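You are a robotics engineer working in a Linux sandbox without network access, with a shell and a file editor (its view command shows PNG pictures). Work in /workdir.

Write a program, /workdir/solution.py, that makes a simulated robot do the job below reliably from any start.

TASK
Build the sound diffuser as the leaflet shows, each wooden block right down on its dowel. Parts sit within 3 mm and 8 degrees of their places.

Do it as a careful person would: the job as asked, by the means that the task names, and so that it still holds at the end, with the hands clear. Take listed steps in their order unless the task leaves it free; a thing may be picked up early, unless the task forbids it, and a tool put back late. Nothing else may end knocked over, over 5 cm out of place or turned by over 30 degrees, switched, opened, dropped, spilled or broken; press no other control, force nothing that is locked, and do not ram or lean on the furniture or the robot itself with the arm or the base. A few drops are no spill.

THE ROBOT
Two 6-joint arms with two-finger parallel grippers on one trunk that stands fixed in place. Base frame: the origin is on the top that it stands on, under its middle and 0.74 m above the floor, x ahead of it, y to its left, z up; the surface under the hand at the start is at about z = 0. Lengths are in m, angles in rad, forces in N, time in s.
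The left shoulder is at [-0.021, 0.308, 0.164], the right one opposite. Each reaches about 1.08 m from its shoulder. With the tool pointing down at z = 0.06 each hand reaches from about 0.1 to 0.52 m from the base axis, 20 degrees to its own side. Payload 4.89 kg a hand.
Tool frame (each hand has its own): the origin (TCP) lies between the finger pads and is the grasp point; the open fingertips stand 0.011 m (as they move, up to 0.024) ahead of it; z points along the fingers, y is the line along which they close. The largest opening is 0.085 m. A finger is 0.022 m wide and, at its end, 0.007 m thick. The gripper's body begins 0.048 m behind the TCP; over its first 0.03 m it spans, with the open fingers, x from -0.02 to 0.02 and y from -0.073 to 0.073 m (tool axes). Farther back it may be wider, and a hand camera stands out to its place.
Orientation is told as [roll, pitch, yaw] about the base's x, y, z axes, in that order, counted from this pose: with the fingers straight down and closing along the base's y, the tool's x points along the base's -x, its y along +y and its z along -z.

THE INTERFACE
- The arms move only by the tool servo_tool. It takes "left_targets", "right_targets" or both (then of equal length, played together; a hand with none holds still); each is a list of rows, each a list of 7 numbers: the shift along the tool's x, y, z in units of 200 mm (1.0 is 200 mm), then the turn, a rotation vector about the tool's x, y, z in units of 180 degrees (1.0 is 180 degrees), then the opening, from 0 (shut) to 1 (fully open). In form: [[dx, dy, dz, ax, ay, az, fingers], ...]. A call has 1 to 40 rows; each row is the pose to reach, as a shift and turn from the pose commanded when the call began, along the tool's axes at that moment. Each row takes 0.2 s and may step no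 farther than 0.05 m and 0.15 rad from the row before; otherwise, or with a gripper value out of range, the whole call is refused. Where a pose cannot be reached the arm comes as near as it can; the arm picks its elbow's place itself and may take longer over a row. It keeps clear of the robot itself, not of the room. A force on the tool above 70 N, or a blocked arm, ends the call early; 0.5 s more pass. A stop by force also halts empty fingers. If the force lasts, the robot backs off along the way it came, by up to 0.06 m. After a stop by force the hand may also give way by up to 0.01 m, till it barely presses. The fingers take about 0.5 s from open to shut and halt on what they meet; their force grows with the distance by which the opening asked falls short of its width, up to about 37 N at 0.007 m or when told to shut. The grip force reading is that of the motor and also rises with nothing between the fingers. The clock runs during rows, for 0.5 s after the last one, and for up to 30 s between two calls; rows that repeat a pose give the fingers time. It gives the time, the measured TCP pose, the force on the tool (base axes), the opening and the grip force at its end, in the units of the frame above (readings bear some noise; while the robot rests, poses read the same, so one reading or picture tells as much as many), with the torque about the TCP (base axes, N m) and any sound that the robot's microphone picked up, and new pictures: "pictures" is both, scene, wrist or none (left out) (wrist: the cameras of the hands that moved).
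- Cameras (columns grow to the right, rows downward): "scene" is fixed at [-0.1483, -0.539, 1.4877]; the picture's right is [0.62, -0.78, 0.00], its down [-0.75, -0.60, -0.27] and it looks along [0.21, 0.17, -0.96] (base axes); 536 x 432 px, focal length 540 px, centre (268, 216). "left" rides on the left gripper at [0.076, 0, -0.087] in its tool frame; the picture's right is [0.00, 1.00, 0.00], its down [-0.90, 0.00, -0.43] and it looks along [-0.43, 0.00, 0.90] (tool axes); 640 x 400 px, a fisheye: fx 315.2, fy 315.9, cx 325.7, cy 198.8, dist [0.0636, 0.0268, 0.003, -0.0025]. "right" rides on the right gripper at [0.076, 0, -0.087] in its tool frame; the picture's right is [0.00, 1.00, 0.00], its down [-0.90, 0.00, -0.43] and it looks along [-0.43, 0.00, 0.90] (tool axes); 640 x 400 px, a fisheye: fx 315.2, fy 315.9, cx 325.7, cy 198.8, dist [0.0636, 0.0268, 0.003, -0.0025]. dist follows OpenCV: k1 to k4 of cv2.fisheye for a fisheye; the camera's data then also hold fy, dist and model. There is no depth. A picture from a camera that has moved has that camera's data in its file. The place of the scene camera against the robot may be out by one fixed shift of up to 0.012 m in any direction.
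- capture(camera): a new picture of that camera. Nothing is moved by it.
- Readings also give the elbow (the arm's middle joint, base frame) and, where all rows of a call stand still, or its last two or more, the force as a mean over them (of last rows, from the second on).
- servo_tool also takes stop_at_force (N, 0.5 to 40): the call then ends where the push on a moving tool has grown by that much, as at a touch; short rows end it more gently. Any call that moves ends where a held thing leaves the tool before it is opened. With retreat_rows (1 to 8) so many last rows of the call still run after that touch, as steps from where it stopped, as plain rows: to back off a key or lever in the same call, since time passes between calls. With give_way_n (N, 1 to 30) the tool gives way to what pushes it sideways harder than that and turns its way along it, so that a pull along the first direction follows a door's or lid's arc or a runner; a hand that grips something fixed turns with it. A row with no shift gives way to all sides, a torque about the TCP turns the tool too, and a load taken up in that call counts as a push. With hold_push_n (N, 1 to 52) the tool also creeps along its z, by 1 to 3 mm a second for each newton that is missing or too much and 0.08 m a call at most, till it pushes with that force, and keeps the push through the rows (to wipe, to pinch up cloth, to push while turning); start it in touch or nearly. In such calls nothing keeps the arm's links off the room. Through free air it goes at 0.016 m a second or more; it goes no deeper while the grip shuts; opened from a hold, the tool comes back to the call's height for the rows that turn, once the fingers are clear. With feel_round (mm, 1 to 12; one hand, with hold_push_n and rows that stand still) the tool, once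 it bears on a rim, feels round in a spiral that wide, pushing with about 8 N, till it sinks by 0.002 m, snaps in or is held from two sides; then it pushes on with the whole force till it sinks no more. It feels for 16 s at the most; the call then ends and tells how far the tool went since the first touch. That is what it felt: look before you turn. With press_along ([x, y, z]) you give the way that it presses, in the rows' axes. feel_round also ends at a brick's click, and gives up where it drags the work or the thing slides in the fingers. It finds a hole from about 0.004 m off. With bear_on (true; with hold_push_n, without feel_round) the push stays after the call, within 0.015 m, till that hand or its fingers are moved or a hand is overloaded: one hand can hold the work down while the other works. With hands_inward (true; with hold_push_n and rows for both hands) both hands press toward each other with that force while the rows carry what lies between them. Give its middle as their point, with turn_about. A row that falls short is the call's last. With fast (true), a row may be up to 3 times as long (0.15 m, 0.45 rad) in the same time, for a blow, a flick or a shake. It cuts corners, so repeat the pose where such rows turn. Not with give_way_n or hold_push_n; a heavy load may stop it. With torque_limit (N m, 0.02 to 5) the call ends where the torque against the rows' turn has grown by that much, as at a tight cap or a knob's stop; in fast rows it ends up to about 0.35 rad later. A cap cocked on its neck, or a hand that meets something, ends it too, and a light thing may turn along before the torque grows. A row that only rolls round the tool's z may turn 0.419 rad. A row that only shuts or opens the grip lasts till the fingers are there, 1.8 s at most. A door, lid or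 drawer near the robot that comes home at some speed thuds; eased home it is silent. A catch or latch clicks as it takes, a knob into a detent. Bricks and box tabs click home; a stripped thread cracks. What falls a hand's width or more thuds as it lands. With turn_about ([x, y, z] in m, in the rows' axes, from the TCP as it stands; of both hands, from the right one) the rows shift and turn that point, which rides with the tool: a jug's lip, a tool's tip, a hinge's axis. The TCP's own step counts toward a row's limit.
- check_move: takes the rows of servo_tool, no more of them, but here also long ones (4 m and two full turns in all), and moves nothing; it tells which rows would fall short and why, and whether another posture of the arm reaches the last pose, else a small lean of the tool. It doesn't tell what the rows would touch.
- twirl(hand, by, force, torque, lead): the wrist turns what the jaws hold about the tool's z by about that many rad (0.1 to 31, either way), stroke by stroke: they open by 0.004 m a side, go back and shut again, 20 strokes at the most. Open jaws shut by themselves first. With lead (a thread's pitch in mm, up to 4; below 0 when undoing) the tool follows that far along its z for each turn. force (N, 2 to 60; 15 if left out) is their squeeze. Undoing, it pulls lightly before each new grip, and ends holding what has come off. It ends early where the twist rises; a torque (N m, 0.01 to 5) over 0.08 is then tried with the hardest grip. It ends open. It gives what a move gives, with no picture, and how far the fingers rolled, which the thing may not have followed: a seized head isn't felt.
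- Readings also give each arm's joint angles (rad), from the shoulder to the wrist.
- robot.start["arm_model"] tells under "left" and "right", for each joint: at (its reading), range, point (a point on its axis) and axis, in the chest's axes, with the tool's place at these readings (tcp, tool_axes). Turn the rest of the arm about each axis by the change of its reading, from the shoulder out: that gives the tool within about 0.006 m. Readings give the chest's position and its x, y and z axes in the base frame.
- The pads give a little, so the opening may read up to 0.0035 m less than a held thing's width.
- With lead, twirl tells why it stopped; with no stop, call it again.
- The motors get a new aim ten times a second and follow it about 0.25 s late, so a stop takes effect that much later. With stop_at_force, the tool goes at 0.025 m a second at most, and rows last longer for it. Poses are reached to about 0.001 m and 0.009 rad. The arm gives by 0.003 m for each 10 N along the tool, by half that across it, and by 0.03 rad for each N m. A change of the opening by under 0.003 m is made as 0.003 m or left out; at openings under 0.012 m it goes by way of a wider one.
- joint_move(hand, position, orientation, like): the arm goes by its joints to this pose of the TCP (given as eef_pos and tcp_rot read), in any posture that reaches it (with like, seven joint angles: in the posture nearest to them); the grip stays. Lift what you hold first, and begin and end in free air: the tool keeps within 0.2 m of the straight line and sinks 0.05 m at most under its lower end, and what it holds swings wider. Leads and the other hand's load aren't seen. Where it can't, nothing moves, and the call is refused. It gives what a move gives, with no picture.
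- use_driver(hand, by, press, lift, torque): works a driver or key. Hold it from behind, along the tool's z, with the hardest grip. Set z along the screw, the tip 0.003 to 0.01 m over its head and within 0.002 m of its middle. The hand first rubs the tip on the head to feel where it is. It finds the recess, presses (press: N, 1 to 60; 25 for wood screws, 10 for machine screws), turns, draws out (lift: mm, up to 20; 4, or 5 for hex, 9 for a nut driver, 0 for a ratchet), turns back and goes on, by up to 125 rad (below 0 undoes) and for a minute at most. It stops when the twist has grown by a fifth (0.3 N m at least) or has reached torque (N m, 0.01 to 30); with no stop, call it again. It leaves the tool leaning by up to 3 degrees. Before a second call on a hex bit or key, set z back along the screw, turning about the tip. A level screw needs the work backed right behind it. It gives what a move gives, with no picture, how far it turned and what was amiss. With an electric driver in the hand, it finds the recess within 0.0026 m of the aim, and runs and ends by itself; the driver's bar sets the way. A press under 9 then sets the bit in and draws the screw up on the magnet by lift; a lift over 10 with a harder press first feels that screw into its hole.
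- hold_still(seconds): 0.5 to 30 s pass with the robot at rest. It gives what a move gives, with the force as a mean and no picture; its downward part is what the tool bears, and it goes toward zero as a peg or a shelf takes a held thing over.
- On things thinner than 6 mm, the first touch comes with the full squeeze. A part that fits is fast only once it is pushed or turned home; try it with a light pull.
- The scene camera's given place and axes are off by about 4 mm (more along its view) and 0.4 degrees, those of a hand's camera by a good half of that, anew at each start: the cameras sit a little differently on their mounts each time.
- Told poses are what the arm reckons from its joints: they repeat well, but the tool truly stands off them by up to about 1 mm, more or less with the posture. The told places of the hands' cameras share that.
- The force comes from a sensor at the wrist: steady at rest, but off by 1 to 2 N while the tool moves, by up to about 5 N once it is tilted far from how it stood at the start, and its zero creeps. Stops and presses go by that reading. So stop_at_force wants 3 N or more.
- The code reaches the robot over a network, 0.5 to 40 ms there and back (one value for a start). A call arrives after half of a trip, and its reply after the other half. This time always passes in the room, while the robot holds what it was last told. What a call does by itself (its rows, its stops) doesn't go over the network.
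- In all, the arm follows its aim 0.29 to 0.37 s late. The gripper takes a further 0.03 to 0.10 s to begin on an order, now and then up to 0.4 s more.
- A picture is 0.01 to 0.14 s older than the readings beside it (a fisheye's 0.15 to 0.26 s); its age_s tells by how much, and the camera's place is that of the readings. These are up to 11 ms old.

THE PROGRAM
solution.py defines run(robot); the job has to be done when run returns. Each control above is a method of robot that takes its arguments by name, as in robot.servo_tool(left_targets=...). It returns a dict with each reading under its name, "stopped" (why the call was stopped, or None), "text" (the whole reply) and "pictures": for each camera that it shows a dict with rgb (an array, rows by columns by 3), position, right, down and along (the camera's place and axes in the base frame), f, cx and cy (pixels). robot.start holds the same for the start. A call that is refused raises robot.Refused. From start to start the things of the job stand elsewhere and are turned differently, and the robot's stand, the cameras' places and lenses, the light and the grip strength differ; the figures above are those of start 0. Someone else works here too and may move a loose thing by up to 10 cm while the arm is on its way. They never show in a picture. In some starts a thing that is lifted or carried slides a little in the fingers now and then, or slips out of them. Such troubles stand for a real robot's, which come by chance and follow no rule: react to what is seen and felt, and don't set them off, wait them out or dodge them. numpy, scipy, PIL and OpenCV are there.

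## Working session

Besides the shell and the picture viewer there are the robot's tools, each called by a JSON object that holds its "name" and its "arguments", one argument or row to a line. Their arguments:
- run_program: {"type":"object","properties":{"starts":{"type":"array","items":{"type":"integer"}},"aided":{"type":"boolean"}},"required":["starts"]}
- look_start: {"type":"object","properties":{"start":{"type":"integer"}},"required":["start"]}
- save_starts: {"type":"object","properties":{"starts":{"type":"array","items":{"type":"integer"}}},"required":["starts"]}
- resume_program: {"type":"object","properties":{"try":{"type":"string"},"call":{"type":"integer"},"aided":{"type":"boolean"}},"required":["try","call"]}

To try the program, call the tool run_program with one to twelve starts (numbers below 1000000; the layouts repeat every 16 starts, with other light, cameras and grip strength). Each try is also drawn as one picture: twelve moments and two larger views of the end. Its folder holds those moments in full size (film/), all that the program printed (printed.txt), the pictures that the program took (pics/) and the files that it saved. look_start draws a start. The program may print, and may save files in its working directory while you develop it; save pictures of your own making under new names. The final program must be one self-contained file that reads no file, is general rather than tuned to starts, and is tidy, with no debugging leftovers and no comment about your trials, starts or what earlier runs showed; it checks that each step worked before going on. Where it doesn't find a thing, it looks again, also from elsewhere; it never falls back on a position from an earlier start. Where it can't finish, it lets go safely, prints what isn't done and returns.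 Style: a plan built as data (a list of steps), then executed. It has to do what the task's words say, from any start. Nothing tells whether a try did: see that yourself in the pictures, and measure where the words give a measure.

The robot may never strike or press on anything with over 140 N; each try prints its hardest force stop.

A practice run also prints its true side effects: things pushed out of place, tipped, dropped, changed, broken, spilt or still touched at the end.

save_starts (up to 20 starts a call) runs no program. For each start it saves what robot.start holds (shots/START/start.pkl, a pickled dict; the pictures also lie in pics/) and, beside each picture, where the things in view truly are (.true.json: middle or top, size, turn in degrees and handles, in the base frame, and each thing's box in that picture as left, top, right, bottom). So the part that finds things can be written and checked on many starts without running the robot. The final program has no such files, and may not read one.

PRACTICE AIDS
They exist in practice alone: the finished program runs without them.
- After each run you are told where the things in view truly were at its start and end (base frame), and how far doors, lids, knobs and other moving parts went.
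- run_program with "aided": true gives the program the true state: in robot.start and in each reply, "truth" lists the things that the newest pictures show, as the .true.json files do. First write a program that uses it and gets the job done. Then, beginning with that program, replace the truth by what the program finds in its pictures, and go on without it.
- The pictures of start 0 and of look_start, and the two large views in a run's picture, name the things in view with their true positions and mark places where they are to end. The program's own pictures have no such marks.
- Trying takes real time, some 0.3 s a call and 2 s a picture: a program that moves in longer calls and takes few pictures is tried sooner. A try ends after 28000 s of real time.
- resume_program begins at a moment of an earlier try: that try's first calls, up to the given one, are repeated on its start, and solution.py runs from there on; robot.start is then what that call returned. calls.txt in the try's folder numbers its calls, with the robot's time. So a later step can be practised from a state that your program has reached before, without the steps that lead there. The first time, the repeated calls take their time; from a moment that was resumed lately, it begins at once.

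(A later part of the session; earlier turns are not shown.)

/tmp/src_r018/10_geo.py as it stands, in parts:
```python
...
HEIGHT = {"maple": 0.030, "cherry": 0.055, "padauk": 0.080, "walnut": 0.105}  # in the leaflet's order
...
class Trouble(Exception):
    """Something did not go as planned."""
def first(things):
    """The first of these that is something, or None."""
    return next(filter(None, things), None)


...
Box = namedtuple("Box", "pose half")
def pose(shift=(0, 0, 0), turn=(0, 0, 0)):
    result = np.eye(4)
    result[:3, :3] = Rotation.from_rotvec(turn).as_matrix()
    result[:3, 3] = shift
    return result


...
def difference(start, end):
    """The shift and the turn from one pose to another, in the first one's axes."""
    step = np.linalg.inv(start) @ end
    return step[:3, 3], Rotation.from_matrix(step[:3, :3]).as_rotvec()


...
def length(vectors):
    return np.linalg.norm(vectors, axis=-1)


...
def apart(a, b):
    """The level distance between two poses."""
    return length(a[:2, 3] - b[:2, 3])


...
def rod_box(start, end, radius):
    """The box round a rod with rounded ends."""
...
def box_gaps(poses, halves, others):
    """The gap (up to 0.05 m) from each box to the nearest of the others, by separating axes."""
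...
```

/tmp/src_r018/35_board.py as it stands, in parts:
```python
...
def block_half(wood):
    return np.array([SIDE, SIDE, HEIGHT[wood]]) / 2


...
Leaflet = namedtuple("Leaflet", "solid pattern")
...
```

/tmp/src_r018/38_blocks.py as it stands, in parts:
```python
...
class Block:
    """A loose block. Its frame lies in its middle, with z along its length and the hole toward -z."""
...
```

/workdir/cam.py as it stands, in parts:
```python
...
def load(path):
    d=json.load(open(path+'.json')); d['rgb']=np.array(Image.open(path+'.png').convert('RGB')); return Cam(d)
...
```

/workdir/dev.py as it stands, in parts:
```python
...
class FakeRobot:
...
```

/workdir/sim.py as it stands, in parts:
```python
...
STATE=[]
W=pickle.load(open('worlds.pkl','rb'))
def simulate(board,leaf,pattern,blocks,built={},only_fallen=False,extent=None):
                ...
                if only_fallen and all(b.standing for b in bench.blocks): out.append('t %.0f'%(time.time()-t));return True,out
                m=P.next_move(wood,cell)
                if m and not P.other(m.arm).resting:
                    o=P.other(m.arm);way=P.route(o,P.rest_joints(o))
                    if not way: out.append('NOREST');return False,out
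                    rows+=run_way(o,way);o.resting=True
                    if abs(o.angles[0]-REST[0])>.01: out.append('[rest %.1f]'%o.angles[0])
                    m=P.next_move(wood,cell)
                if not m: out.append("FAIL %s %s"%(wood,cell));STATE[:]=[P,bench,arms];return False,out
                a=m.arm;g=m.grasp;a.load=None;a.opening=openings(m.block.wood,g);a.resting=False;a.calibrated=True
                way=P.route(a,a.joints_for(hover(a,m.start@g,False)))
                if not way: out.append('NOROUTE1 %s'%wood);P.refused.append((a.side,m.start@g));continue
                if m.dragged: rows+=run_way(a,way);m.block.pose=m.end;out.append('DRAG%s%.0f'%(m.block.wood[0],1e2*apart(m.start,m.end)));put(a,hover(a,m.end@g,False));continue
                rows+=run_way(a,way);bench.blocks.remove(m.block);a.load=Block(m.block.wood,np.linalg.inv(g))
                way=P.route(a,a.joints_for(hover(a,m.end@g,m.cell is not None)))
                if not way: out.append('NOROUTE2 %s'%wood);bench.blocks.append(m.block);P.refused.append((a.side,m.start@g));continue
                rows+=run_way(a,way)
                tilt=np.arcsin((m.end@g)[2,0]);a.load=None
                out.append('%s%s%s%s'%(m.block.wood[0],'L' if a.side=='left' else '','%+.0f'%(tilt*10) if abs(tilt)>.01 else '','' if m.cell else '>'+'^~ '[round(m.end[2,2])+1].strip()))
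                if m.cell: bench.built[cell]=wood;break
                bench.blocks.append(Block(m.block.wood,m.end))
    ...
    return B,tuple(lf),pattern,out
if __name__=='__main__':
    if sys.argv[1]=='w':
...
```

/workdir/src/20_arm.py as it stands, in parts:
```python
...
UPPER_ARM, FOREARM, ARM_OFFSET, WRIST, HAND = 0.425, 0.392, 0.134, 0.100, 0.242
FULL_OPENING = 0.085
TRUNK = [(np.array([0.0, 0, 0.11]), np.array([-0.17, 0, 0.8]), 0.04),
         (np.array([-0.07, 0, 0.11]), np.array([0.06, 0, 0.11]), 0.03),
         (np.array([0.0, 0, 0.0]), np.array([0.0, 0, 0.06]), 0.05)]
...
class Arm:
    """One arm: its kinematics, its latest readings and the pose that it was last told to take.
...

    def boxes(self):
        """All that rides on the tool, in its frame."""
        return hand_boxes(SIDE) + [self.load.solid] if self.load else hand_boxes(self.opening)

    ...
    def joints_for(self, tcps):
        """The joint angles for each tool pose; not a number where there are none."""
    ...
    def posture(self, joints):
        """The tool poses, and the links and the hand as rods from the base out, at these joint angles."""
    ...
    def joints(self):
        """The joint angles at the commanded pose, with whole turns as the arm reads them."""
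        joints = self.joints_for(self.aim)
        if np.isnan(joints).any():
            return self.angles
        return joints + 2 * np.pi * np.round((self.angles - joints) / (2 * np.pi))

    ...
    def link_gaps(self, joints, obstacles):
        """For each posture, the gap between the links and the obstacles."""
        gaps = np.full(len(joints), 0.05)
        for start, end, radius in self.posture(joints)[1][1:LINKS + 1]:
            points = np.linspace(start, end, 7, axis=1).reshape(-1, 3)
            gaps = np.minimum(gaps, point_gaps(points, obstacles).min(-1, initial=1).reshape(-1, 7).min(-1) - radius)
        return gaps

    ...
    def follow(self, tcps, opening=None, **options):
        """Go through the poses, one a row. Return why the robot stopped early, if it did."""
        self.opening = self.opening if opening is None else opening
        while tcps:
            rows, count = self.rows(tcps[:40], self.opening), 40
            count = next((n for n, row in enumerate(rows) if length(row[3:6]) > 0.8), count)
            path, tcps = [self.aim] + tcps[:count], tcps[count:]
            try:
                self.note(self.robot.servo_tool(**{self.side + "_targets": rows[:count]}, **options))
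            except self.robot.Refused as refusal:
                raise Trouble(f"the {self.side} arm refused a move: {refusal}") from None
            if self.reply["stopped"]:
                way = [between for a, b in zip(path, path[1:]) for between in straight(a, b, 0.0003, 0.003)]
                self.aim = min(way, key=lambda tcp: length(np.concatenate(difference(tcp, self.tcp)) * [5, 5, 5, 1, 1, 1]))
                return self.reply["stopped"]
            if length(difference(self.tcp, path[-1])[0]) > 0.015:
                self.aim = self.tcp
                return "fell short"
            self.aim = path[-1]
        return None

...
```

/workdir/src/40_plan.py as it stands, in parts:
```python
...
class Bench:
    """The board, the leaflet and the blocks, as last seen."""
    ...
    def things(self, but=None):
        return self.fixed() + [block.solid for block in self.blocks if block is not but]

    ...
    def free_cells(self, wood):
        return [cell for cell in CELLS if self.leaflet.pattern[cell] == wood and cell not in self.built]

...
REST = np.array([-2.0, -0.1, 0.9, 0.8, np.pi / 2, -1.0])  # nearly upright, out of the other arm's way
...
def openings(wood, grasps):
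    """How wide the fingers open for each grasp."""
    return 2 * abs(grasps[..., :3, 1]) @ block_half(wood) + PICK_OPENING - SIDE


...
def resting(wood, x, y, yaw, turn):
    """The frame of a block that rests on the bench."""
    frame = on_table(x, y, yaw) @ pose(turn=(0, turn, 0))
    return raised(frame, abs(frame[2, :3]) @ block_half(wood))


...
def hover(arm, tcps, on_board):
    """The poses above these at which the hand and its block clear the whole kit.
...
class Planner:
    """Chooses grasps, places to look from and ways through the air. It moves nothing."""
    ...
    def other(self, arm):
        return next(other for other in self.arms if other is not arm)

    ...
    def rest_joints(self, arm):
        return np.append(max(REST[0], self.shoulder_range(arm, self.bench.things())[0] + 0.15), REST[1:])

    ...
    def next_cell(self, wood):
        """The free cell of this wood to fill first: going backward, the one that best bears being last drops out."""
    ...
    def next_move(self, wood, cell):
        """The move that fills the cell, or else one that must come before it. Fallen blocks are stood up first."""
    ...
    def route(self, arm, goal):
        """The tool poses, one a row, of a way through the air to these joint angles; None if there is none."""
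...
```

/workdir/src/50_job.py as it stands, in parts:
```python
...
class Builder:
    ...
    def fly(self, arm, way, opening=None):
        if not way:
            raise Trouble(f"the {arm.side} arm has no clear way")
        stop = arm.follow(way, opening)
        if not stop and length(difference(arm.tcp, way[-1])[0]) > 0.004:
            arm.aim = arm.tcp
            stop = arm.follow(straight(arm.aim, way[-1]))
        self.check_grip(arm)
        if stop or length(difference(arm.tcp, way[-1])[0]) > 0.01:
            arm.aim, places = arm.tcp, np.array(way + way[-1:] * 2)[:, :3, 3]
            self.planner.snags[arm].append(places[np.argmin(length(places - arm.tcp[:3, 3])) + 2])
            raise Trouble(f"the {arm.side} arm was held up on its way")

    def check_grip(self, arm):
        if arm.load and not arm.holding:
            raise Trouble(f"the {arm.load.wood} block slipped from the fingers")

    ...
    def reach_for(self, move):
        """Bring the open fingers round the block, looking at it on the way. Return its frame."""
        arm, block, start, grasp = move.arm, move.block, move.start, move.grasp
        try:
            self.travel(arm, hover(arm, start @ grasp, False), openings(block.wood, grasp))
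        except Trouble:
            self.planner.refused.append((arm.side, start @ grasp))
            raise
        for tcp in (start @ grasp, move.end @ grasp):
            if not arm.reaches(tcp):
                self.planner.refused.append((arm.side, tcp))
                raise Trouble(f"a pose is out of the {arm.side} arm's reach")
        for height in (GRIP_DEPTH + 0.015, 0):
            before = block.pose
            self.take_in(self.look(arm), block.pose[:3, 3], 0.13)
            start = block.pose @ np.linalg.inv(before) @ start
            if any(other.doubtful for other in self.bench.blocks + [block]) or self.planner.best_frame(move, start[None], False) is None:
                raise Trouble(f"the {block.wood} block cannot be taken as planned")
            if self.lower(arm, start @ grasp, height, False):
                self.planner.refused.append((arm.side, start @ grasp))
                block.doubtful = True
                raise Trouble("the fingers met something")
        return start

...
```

```bash
cd /workdir; cat src/38_blocks.py
```

```text
# ------------------------------------------------------------------ the loose blocks

TOP_TINTS = {"maple": (-0.27, -0.17, 0.48), "cherry": (0.11, 0.07, 0.14),
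             "padauk": (0.42, -0.27, -0.13), "walnut": (-0.06, -0.25, -0.42)}
SIDE_TINTS = {"maple": (0.04, -0.04, -0.4), "cherry": (0.36, 0.24, -0.8),
              "padauk": (0.74, -0.12, -1.1), "walnut": (0.17, -0.07, -1.4)}
TRAY_TINT = (-0.31, -0.41, 0.15)
SHADOW = np.array([-0.15, -0.25, -0.8])  # what the hand's shadow adds to a tint
FLIP = pose(turn=(np.pi, 0, 0))
FACES = np.concatenate([np.eye(3), -np.eye(3)])
FACE_SPOTS = np.array([[np.roll([sign, a, b], axis) for a, b in product((-0.6, 0, 0.6), repeat=2)]
                       for sign in (1, -1) for axis in range(3)])
SLOPES = (0.3, 0.985)  # how far up a face's normal points: between steep, slanting and level


@dataclass(eq=False)
class Block:
    """A loose block. Its frame lies in its middle, with z along its length and the hole toward -z."""
    wood: str
    pose: np.ndarray
    merit: float = 0.0  # how well the picture agreed
    distance: float = 1.0  # from the camera that measured it
    doubtful: bool = False  # seen badly, or perhaps no longer there
    proof: float = 0.0  # of which end has the hole

    @property
    def solid(self):
        return Box(self.pose, block_half(self.wood))

    @property
    def standing(self):
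        return self.pose[2, 2] > 0.99 and self.pose[2, 3] < HEIGHT[self.wood] / 2 + 0.005

    def note_ends(self, view, others):
        """Look for the hole, a dark spot in one end, and turn the frame round if it is in the other."""
        for sign in (1, -1):
            rings = np.concatenate([0.002 * CORNERS, 0.009 * CORNERS]) * [1, 1, 0]
            spots = out_of(self.pose, rings + sign * HEIGHT[self.wood] / 2 * UP)
            facing = unit(view.eye - spots.mean(0)) @ self.pose[:3, 2] * sign
            if facing > 0.45 and view.sees(spots, others).all():
                brightness = view.tints(spots)[:, 2]
                darkness = np.sort(brightness[4:])[1] - brightness[:4].mean()
                self.proof = min(self.proof - sign * facing * np.clip((darkness - 0.22) / 0.15, -1, 3), 1.2)
        if self.proof < 0:
            self.pose, self.proof = self.pose @ FLIP, min(-self.proof, 1.2)


def tint_miss(tints, expected):
    """How far tints lie from the expected one, given that they may be in shadow."""
    off, weights = tints - expected, np.array([1, 1, 0.4])
    shade = np.clip((off * SHADOW) @ weights ** 2 / (SHADOW ** 2 @ weights ** 2), 0, 1.3)
    return length((off - shade[..., None] * SHADOW) * weights) + 0.08 * shade


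def top_candidates(view, centre, radius, wood):
    """Poses at which the picture, laid flat at the height of such a block's top, shows a square of its size."""
    step = 0.002
    points = level_grid(centre, radius, HEIGHT[wood], step)
    colours = cv2.GaussianBlur(view.colours(points), (0, 0), 0.6)
    likely = view.frames(points) & (tint_miss(tint(cv2.blur(colours, (9, 9))) - view.bench, TOP_TINTS[wood]) < 0.3)
    rows, columns = np.nonzero(likely)
    if not len(rows):
        return []
    slopes = colour_slopes(colours)
    yaws = np.radians(np.arange(0, 180, 6))
    edges = []
    for yaw in yaws:
        across = length(slopes[0] * np.cos(yaw, dtype="f") + slopes[1] * np.sin(yaw, dtype="f"))
        along = length(slopes[1] * np.cos(yaw, dtype="f") - slopes[0] * np.sin(yaw, dtype="f"))
        edges.append(np.pad(np.maximum(across - along, 0) / (across + 0.06), 32))
    scores = []
    for n, yaw in enumerate(yaws[:15]):
        sides = []
        for axis, sign in product((0, 1), (1, -1)):
            normal = np.array([np.cos(yaw + axis * np.pi / 2), np.sin(yaw + axis * np.pi / 2)])
            spots = (sign * normal + np.outer(np.linspace(-0.75, 0.75, 6), normal[::-1] * [-1, 1])) * SIDE / 2 / step
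            strength = edges[(n + 15 * axis) % 30]
            sides.append(np.mean([strength[rows + dy, columns + dx] for dx, dy in np.rint(spots).astype(int) + 32], axis=0))
        scores.append((np.mean(sides, axis=0) + np.min(sides, axis=0)) / 2)
    best = np.zeros(likely.shape)
    best[likely] = np.max(scores, axis=0)
    peaks = ((best == ndimage.maximum_filter(best, 9)) & (best > 0.24))[likely]
    return [on_table(*point[:2], yaw, HEIGHT[wood] / 2)
            for point, yaw in zip(points[likely][peaks], yaws[np.argmax(scores, axis=0)[peaks]])]


def face_misses(tints, wood):
    """How far tints lie from this wood's, on a face that is steep, slanting or level."""
    misses = [tint_miss(tints, shade) for shade in np.linspace(SIDE_TINTS[wood], TOP_TINTS[wood], 4)]
    return np.stack([np.min(misses[:2], axis=0), np.min(misses, axis=0), misses[-1]], axis=-1)


def judge_block(view, wood, frame, others, reach, colour_weight=1.0):
    """Fit a block to the picture by sliding it along the level, and tell how well edges and colours agree."""
    level = on_table(*frame[:2, 3], 0)
    solid = Box(np.linalg.inv(level) @ frame, block_half(wood))
    fit = fit_outline(view, level, block_outline(solid, into(level, view.eye)), [solid], others, (reach, reach, 0, 0, 0, 30 * reach))
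    frame, misses = fit.pose @ solid.pose, []
    normals = FACES @ frame[:3, :3].T
    for normal, spots in zip(normals, out_of(frame, FACE_SPOTS[:, ::2] * solid.half)):
        shown, slope = view.sees(spots, others), np.digitize(normal[2], SLOPES)
        if normal[2] == normals[:, 2].max() and shown.sum() < 4:
            return Block(wood, frame)
        if unit(view.eye - spots.mean(0)) @ normal > 0.2 and shown.any():
            misses.append(face_misses(view.tints(spots[shown]), wood)[:, slope].mean() * (0.8, 0.8, 1)[slope])
    return Block(wood, frame, fit.support - colour_weight * max(misses, default=1), length(view.eye - frame[:3, 3]))


def fit_block(view, wood, frame, others, reach):
    """Fit a block in any pose to the picture; the reach is along its own axes."""
    edges = into(frame, block_outline(Box(frame, block_half(wood)), view.eye, 0.007))
    return fit_outline(view, frame, edges, [Box(np.eye(4), block_half(wood))], others, reach)


def seen_on_dowel(view, wood, place, others):
    """The place itself if the block sits right on it, its pose if it is turned or raised, or None if that does not show."""
    fit = fit_block(view, wood, place, others, (0.001, 0.001, 0.003, 0, 0, 0.1))
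    for yaw in np.radians((0, 18, -18, 36, -36)):
        if fit.support < 0.85:
            other = fit_block(view, wood, place @ on_table(0, 0, yaw), others, (0.001, 0.001, 0.015, 0, 0, 0.2))
            if other.support > 0.7 and len(other.points) > max(1.3 * len(fit.points), 15):
                fit = other
    shift, turn = difference(place, fit.pose)
    if shift[2] < 0.008 and abs(turn[2]) < 0.1:
        return place if fit.support > 0.6 and len(fit.points) > 9 else None
    return fit.pose if fit.support > 0.7 and len(fit.points) > 15 else None


def find_standing(view, centre, radius, known, hints):
    """The blocks that one picture shows standing round this place, or where the hints have them."""
    guesses = [(wood, frame) for wood in HEIGHT for frame in top_candidates(view, centre, radius, wood) if frame[0, 3] > -0.1]
    guesses += [(hint.wood, hint.pose) for hint in hints if hint.standing]
    found = []
    for block in sorted((judge_block(view, *guess, known, 0.003) for guess in guesses), key=lambda block: -block.merit):
        others = known + [other.solid for other in found]
        if block.merit > 0.25 and box_gaps(*stacked([block.solid]), others)[0] > -0.004:
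            block = judge_block(view, block.wood, block.pose, others, 0.002)
            block.doubtful = block.merit < 0.37 + 0.8 * block.distance
            if block.merit > 0.5:
                found.append(block)
    return found
```

```bash
cd /workdir; python3 - <<'E'
def sub(f,a,b):
    s=open(f).read();assert s.count(a)==1,(f,a,s.count(a));open(f,'w').write(s.replace(a,b))
f='src/20_arm.py'
sub(f,'''            if length(difference(self.tcp, path[-1])[0]) > 0.015:
                self.aim = self.tcp
                return "fell short"
''','''            if self.miss(path[-1]) > (0.003 if SHORT in self.reply["text"] else 0.015):
                self.aim = self.tcp
                return SHORT
''')
sub(f,'''FULL_OPENING = 0.085
''','''FULL_OPENING = 0.085
SHORT = "out of reach"  # the robot's words for a move that falls short
''')
sub(f,'''    def boxes(self):
''','''    def miss(self, tcp):
        return length(self.tcp[:3, 3] - tcp[:3, 3])

    def boxes(self):
''')
f='src/50_job.py'
sub(f,"if not stop and length(difference(arm.tcp, way[-1])[0]) > 0.004:","if not stop and arm.miss(way[-1]) > 0.004:")
sub(f,"if stop or length(difference(arm.tcp, way[-1])[0]) > 0.01:","if stop not in (None, SHORT) or arm.miss(way[-1]) > 0.01:")
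sub(f,'''        self.check_grip(arm)
        return bool(stop)
''','''        self.check_grip(arm)
        if stop == SHORT and arm.tcp[2, 3] > tcp[2, 3] + 0.004:
            self.give_up(arm, tcp)
        return bool(stop)

    def give_up(self, arm, tcp):
        self.planner.refused.append((arm.side, tcp))
        raise Trouble(f"a pose is out of the {arm.side} arm's reach")
''')
sub(f,'''                self.planner.refused.append((arm.side, tcp))
                raise Trouble(f"a pose is out of the {arm.side} arm's reach")
        for height''','''                self.give_up(arm, tcp)
        for height''')
E
cat > sim2.py <<'E'
exec(open('dev.py').read())
W=pickle.load(open('worlds.pkl','rb'));STATE=[]
BASES=[rod_box(np.array([.06,y,0]),np.array([.06,y,.1]),.075) for y in(-.42,.42)]+[rod_box(*x) for x in TRUNK]
def simulate(seed,slip=.15):
    r=np.random.default_rng(seed);board,leaf,pattern,blocks=W[seed%16]
    board=board@pose((*r.normal(size=2)*.001,0),(0,0,r.normal()*.005))
    arms=[Arm(FakeRobot(0),k) for k in('right','left')]
    def put(a,T):
        q=a.joints_for(T);a.aim=a.tcp=T;a.angles=q+2*np.pi*np.round((a.angles-q)/(2*np.pi))
    def run_way(a,way):
        for T in way: put(a,T)
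    bench=Bench();bench.board=board;bench.leaflet=Leaflet(Box(*leaf),pattern);bench.blocks=[Block(w,p@pose((*r.normal(size=2)*.001,0),(0,0,r.normal()*.02))) for w,p in blocks]
    bench.extent=[p[:2,3] for w,p in blocks]
    P=Planner(arms,bench);STATE[:]=[P,bench,arms]
    for a in arms: a.angles=P.rest_joints(a);put(a,a.posture(a.angles)[0]);a.resting=True;a.calibrated=True
    out=[];t=time.time();someone=r.integers(25)
    def land(w,c0,spread,turns):
        while True:
            c=c0+r.normal(size=2)*spread;spread+=.002
            q=resting(w,*c,r.uniform(-3.14,3.14),r.choice(turns)*np.pi/2)
            if -.03<c[0]<.56 and box_gaps(q[None],block_half(w)[None],bench.things()+BASES)[0]>0 and min(a.link_gaps(a.joints()[None],[Box(q,block_half(w))])[0] for a in arms)>0: break
        bench.blocks.append(Block(w,q));return '(%s%s %.2f %.2f)'%(w[0],'^~ '[round(q[2,2])+1].strip(),*c)
    for count in range(1,21):
        for _ in range(30):
            if len(bench.built)>=count: break
            wood=first(w for w in HEIGHT if bench.free_cells(w));cell=P.next_cell(wood)
            m=P.next_move(wood,cell)
            if not m: out.append("FAIL %s %s"%(wood,cell));return False,out
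            o=P.other(m.arm)
            if not o.resting:
                way=P.route(o,P.rest_joints(o))
                if not way: out.append('NOREST');return False,out
                run_way(o,way);o.resting=True
                if abs(o.angles[0]-REST[0])>.01: out.append('[%s rest %.1f]'%(o.side[0],o.angles[0]))
                continue
            a=m.arm;g=m.grasp;a.load=None;a.opening=openings(m.block.wood,g)
            way=P.route(a,a.joints_for(hover(a,m.start@g,False)))
            if not way: out.append('NR1'+a.side[0]);P.refused.append((a.side,m.start@g));continue
            a.resting=False;run_way(a,way);someone-=1
            if someone==0 and m.block.standing: bench.blocks.remove(m.block);out.append('MOVED'+land(m.block.wood,m.block.pose[:2,3],.05,[0]));continue
            if m.dragged: m.block.pose=m.end;out.append('DRAG%s%.0f'%(m.block.wood[0],1e2*apart(m.start,m.end)));put(a,hover(a,m.end@g,False));continue
            bench.blocks.remove(m.block);a.load=Block(m.block.wood,np.linalg.inv(g))
            way=P.route(a,a.joints_for(hover(a,m.end@g,m.cell is not None)))
            if not way: out.append('NR2'+a.side[0]);a.load=None;bench.blocks.append(m.block);P.refused.append((a.side,m.start@g));continue
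            a.load=None
            if r.random()<slip:
                run_way(a,way[:0 if r.random()<.5 else r.integers(len(way))]);out.append('SLIP'+land(m.block.wood,a.aim[:2,3],.055,[0,1,1,1,1,2]));continue
            run_way(a,way)
            out.append('%s%s%s'%(m.block.wood[0],'L' if a.side=='left' else '','' if m.cell else '>'+'^~ '[round(m.end[2,2])+1].strip()))
            if m.cell: bench.built[cell]=wood
            else: bench.blocks.append(Block(m.block.wood,m.end))
        else: out.append('LOOP');return False,out
    for a in arms:
        if not a.resting:
            way=P.route(a,P.rest_joints(a))
            if not way: out.append('NOREST end');return False,out
            run_way(a,way);a.resting=True
    out.append('t %.0f'%(time.time()-t));return True,out
if __name__=='__main__':
    for s in eval(sys.argv[1]):
        ok,out=simulate(s)
        if not ok: P,b,arms=STATE;pickle.dump((b.board,tuple(b.leaflet.solid),b.leaflet.pattern,b.built,[(x.wood,x.pose) for x in b.blocks],b.extent,[(a.angles,a.resting) for a in arms],P.refused),open('fails/%d.pkl'%s,'wb'))
        print(s,'L%d'%(s%16),'ok' if ok else 'BAD',' '.join(out),flush=True)
E
mkdir -p fails; export OMP_NUM_THREADS=1; (python3 sim2.py "range(0,96,2)" > s2a 2>&1 &); (python3 sim2.py "range(1,96,2)" > s2b 2>&1 &) ; ./build.sh src/dbg.py; sleep 560; cat s2a s2b | cut -c1-400
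```

```text
0 L0 ok m m m m m SLIP(c^ 0.35 -0.57) c>^ c>~ c> c c SLIP(c~ 0.44 -0.28) c>~ c> MOVED(c 0.03 -0.60) c c SLIP(c 0.21 -0.54) c p p p p p w w w w SLIP(w~ 0.38 -0.01) w> w t 57
2 L2 ok m MOVED(m 0.15 0.03) m m p> m p> p> m c c c c SLIP(c 0.26 0.02) c SLIP(p 0.45 -0.42) p SLIP(p^ 0.10 0.09) p>~ pL> p p p p w SLIP(w 0.42 -0.16) w w w w t 62
4 L4 ok m m m MOVED(m 0.25 -0.06) m mL SLIP(c~ 0.24 -0.77) c>~ c> c SLIP(c 0.12 -0.60) c c c c p p SLIP(p 0.32 -0.47) p p p w w w w w t 56
6 L6 ok m m m mL m c MOVED(c 0.25 0.35) c cL cL c p p p p SLIP(p^ 0.29 0.18) p>~ pL> pL wL wL wL wL w t 48
8 L8 ok m SLIP(m^ 0.33 -0.19) c> p> m>~ m> MOVED(m 0.24 -0.16) m m m m SLIP(c~ 0.40 -0.64) w> c>~ c> c c c c c SLIP(p~ 0.13 -0.71) p>~ pL> p p p p SLIP(w~ 0.18 -0.79) w> w> p w w w w w t 70
10 L10 ok m m m c> m m c c c c MOVED(c 0.25 -0.23) c SLIP(p~ 0.44 -0.77) SLIP(p 0.45 -0.77) p p p p p> p w w w w w t 38
12 L12 ok m m m m c> SLIP(m~ 0.28 -0.45) p> m>~ m> SLIP(m~ 0.28 -0.40) m>~ SLIP(m~ 0.27 -0.52) m>~ m> SLIP(m^ 0.33 -0.40) w> m>^ m>~ m>~ m> SLIP(m 0.30 -0.47) m MOVED(c 0.14 -0.78) c c c c SLIP(c 0.38 -0.28) SLIP(c 0.25 -0.35) c SLIP(w~ 0.36 -0.56) w>~ w> w> p p SLIP(p^ 0.24 -0.02) p>~ SLIP(p^ 0.20 0.24) p>~ p> p SLIP(p~ 0.31 -0.02) p> SLIP(p~ 0.32 0.04) p> p [r rest 0.1] SLIP(p^ 0.28 -0.40) pL>~ 
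14 L14 ok SLIP(m 0.43 -0.02) SLIP(m~ 0.21 0.22) m> SLIP(m~ 0.25 0.21) c> m>~ m> m SLIP(m~ 0.44 0.01) SLIP(m~ 0.50 -0.25) m>~ m> SLIP(m 0.24 0.19) m m mL cL> SLIP(m 0.25 -0.30) mL cL cL cL cL c SLIP(p~ 0.26 -0.46) p>~ p> p p p p p SLIP(w~ 0.53 -0.30) w> SLIP(w~ 0.38 -0.35) w> w w w w SLIP(w~ 0.32 -0.30) w> SLIP(w~ 0.31 -0.23) w>~ w> w t 98
1 L1 ok m m m m c> m> m c c MOVED(c 0.28 0.21) c cL cL pL p p p p SLIP(w~ 0.20 0.09) w>~ w> w SLIP(w 0.31 0.22) w w w w t 52
3 L3 ok m m m m DRAGm8 m c c c c SLIP(c^ 0.09 -0.20) c>~ SLIP(c~ 0.15 -0.14) SLIP(c~ 0.08 -0.17) c> c p p SLIP(p~ 0.29 -0.59) p>~ p> p MOVED(p 0.42 -0.08) p p> w> p SLIP(w 0.33 -0.54) w w w> w w w t 58
5 L5 ok SLIP(m~ 0.43 -0.63) w> m>~ m> m m SLIP(m~ 0.43 -0.37) m>~ m> m m m c c c c c p p p p SLIP(p~ 0.25 -0.09) p>~ p> p w w w w w t 55
7 L7 ok m m SLIP(m~ 0.18 -0.11) DRAGm5 m>~ SLIP(m~ 0.20 0.10) m> m m m c c c MOVED(c 0.14 -0.06) SLIP(c~ 0.05 -0.19) c> c c p p p p p w w w SLIP(w^ 0.31 -0.35) SLIP(w~ 0.30 -0.48) w> w w t 56
9 L9 ok mL m m SLIP(m~ 0.26 -0.53) p> m>~ m> m c> m c c c c c p p p p p SLIP(w^ 0.39 -0.63) w>~ w> w w w w w t 49
11 L11 ok m m SLIP(m~ 0.26 -0.03) SLIP(m~ 0.17 0.02) m> m m p> p> MOVED(c 0.28 -0.57) SLIP(m~ 0.30 -0.48) m>~ SLIP(m~ 0.39 -0.78) m>~ m> m c c SLIP(c~ 0.40 0.07) p> c>~ c> c c c p p p SLIP(p~ 0.19 0.01) p> p w> p w w w w w> w t 64
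13 L13 ok m m SLIP(m~ 0.09 -0.69) m> MOVED(m 0.20 -0.78) m m m c c c c c p p p p p w w w w w t 37
15 L15 ok MOVED(m 0.17 -0.72) m m m m m c c c c c p SLIP(p~ 0.21 -0.60) p>~ p> p p p p w w w w w t 44
17 L1 ok m m m MOVED(m 0.22 0.41) mL c> m> m c SLIP(c^ 0.51 0.33) cL>~ SLIP(c~ 0.41 0.31) cL>~ cL> cL cL cL cL pL p p p p w w w w w t 54
19 L3 ok SLIP(m~ 0.43 -0.50) m>~ m> m MOVED(m 0.09 -0.21) m mL m DRAGm8 m SLIP(c^ 0.25 -0.66) p> c>^ c>~ c> c c c SLIP(c~ 0.32 -0.08) SLIP(c~ 0.43 -0.62) c>~ c> c c p p p p w> p w w SLIP(w~ 0.25 -0.12) w> w w SLIP(w^ 0.30 -0.22) SLIP(w 0.31 -0.26) w t 78
```

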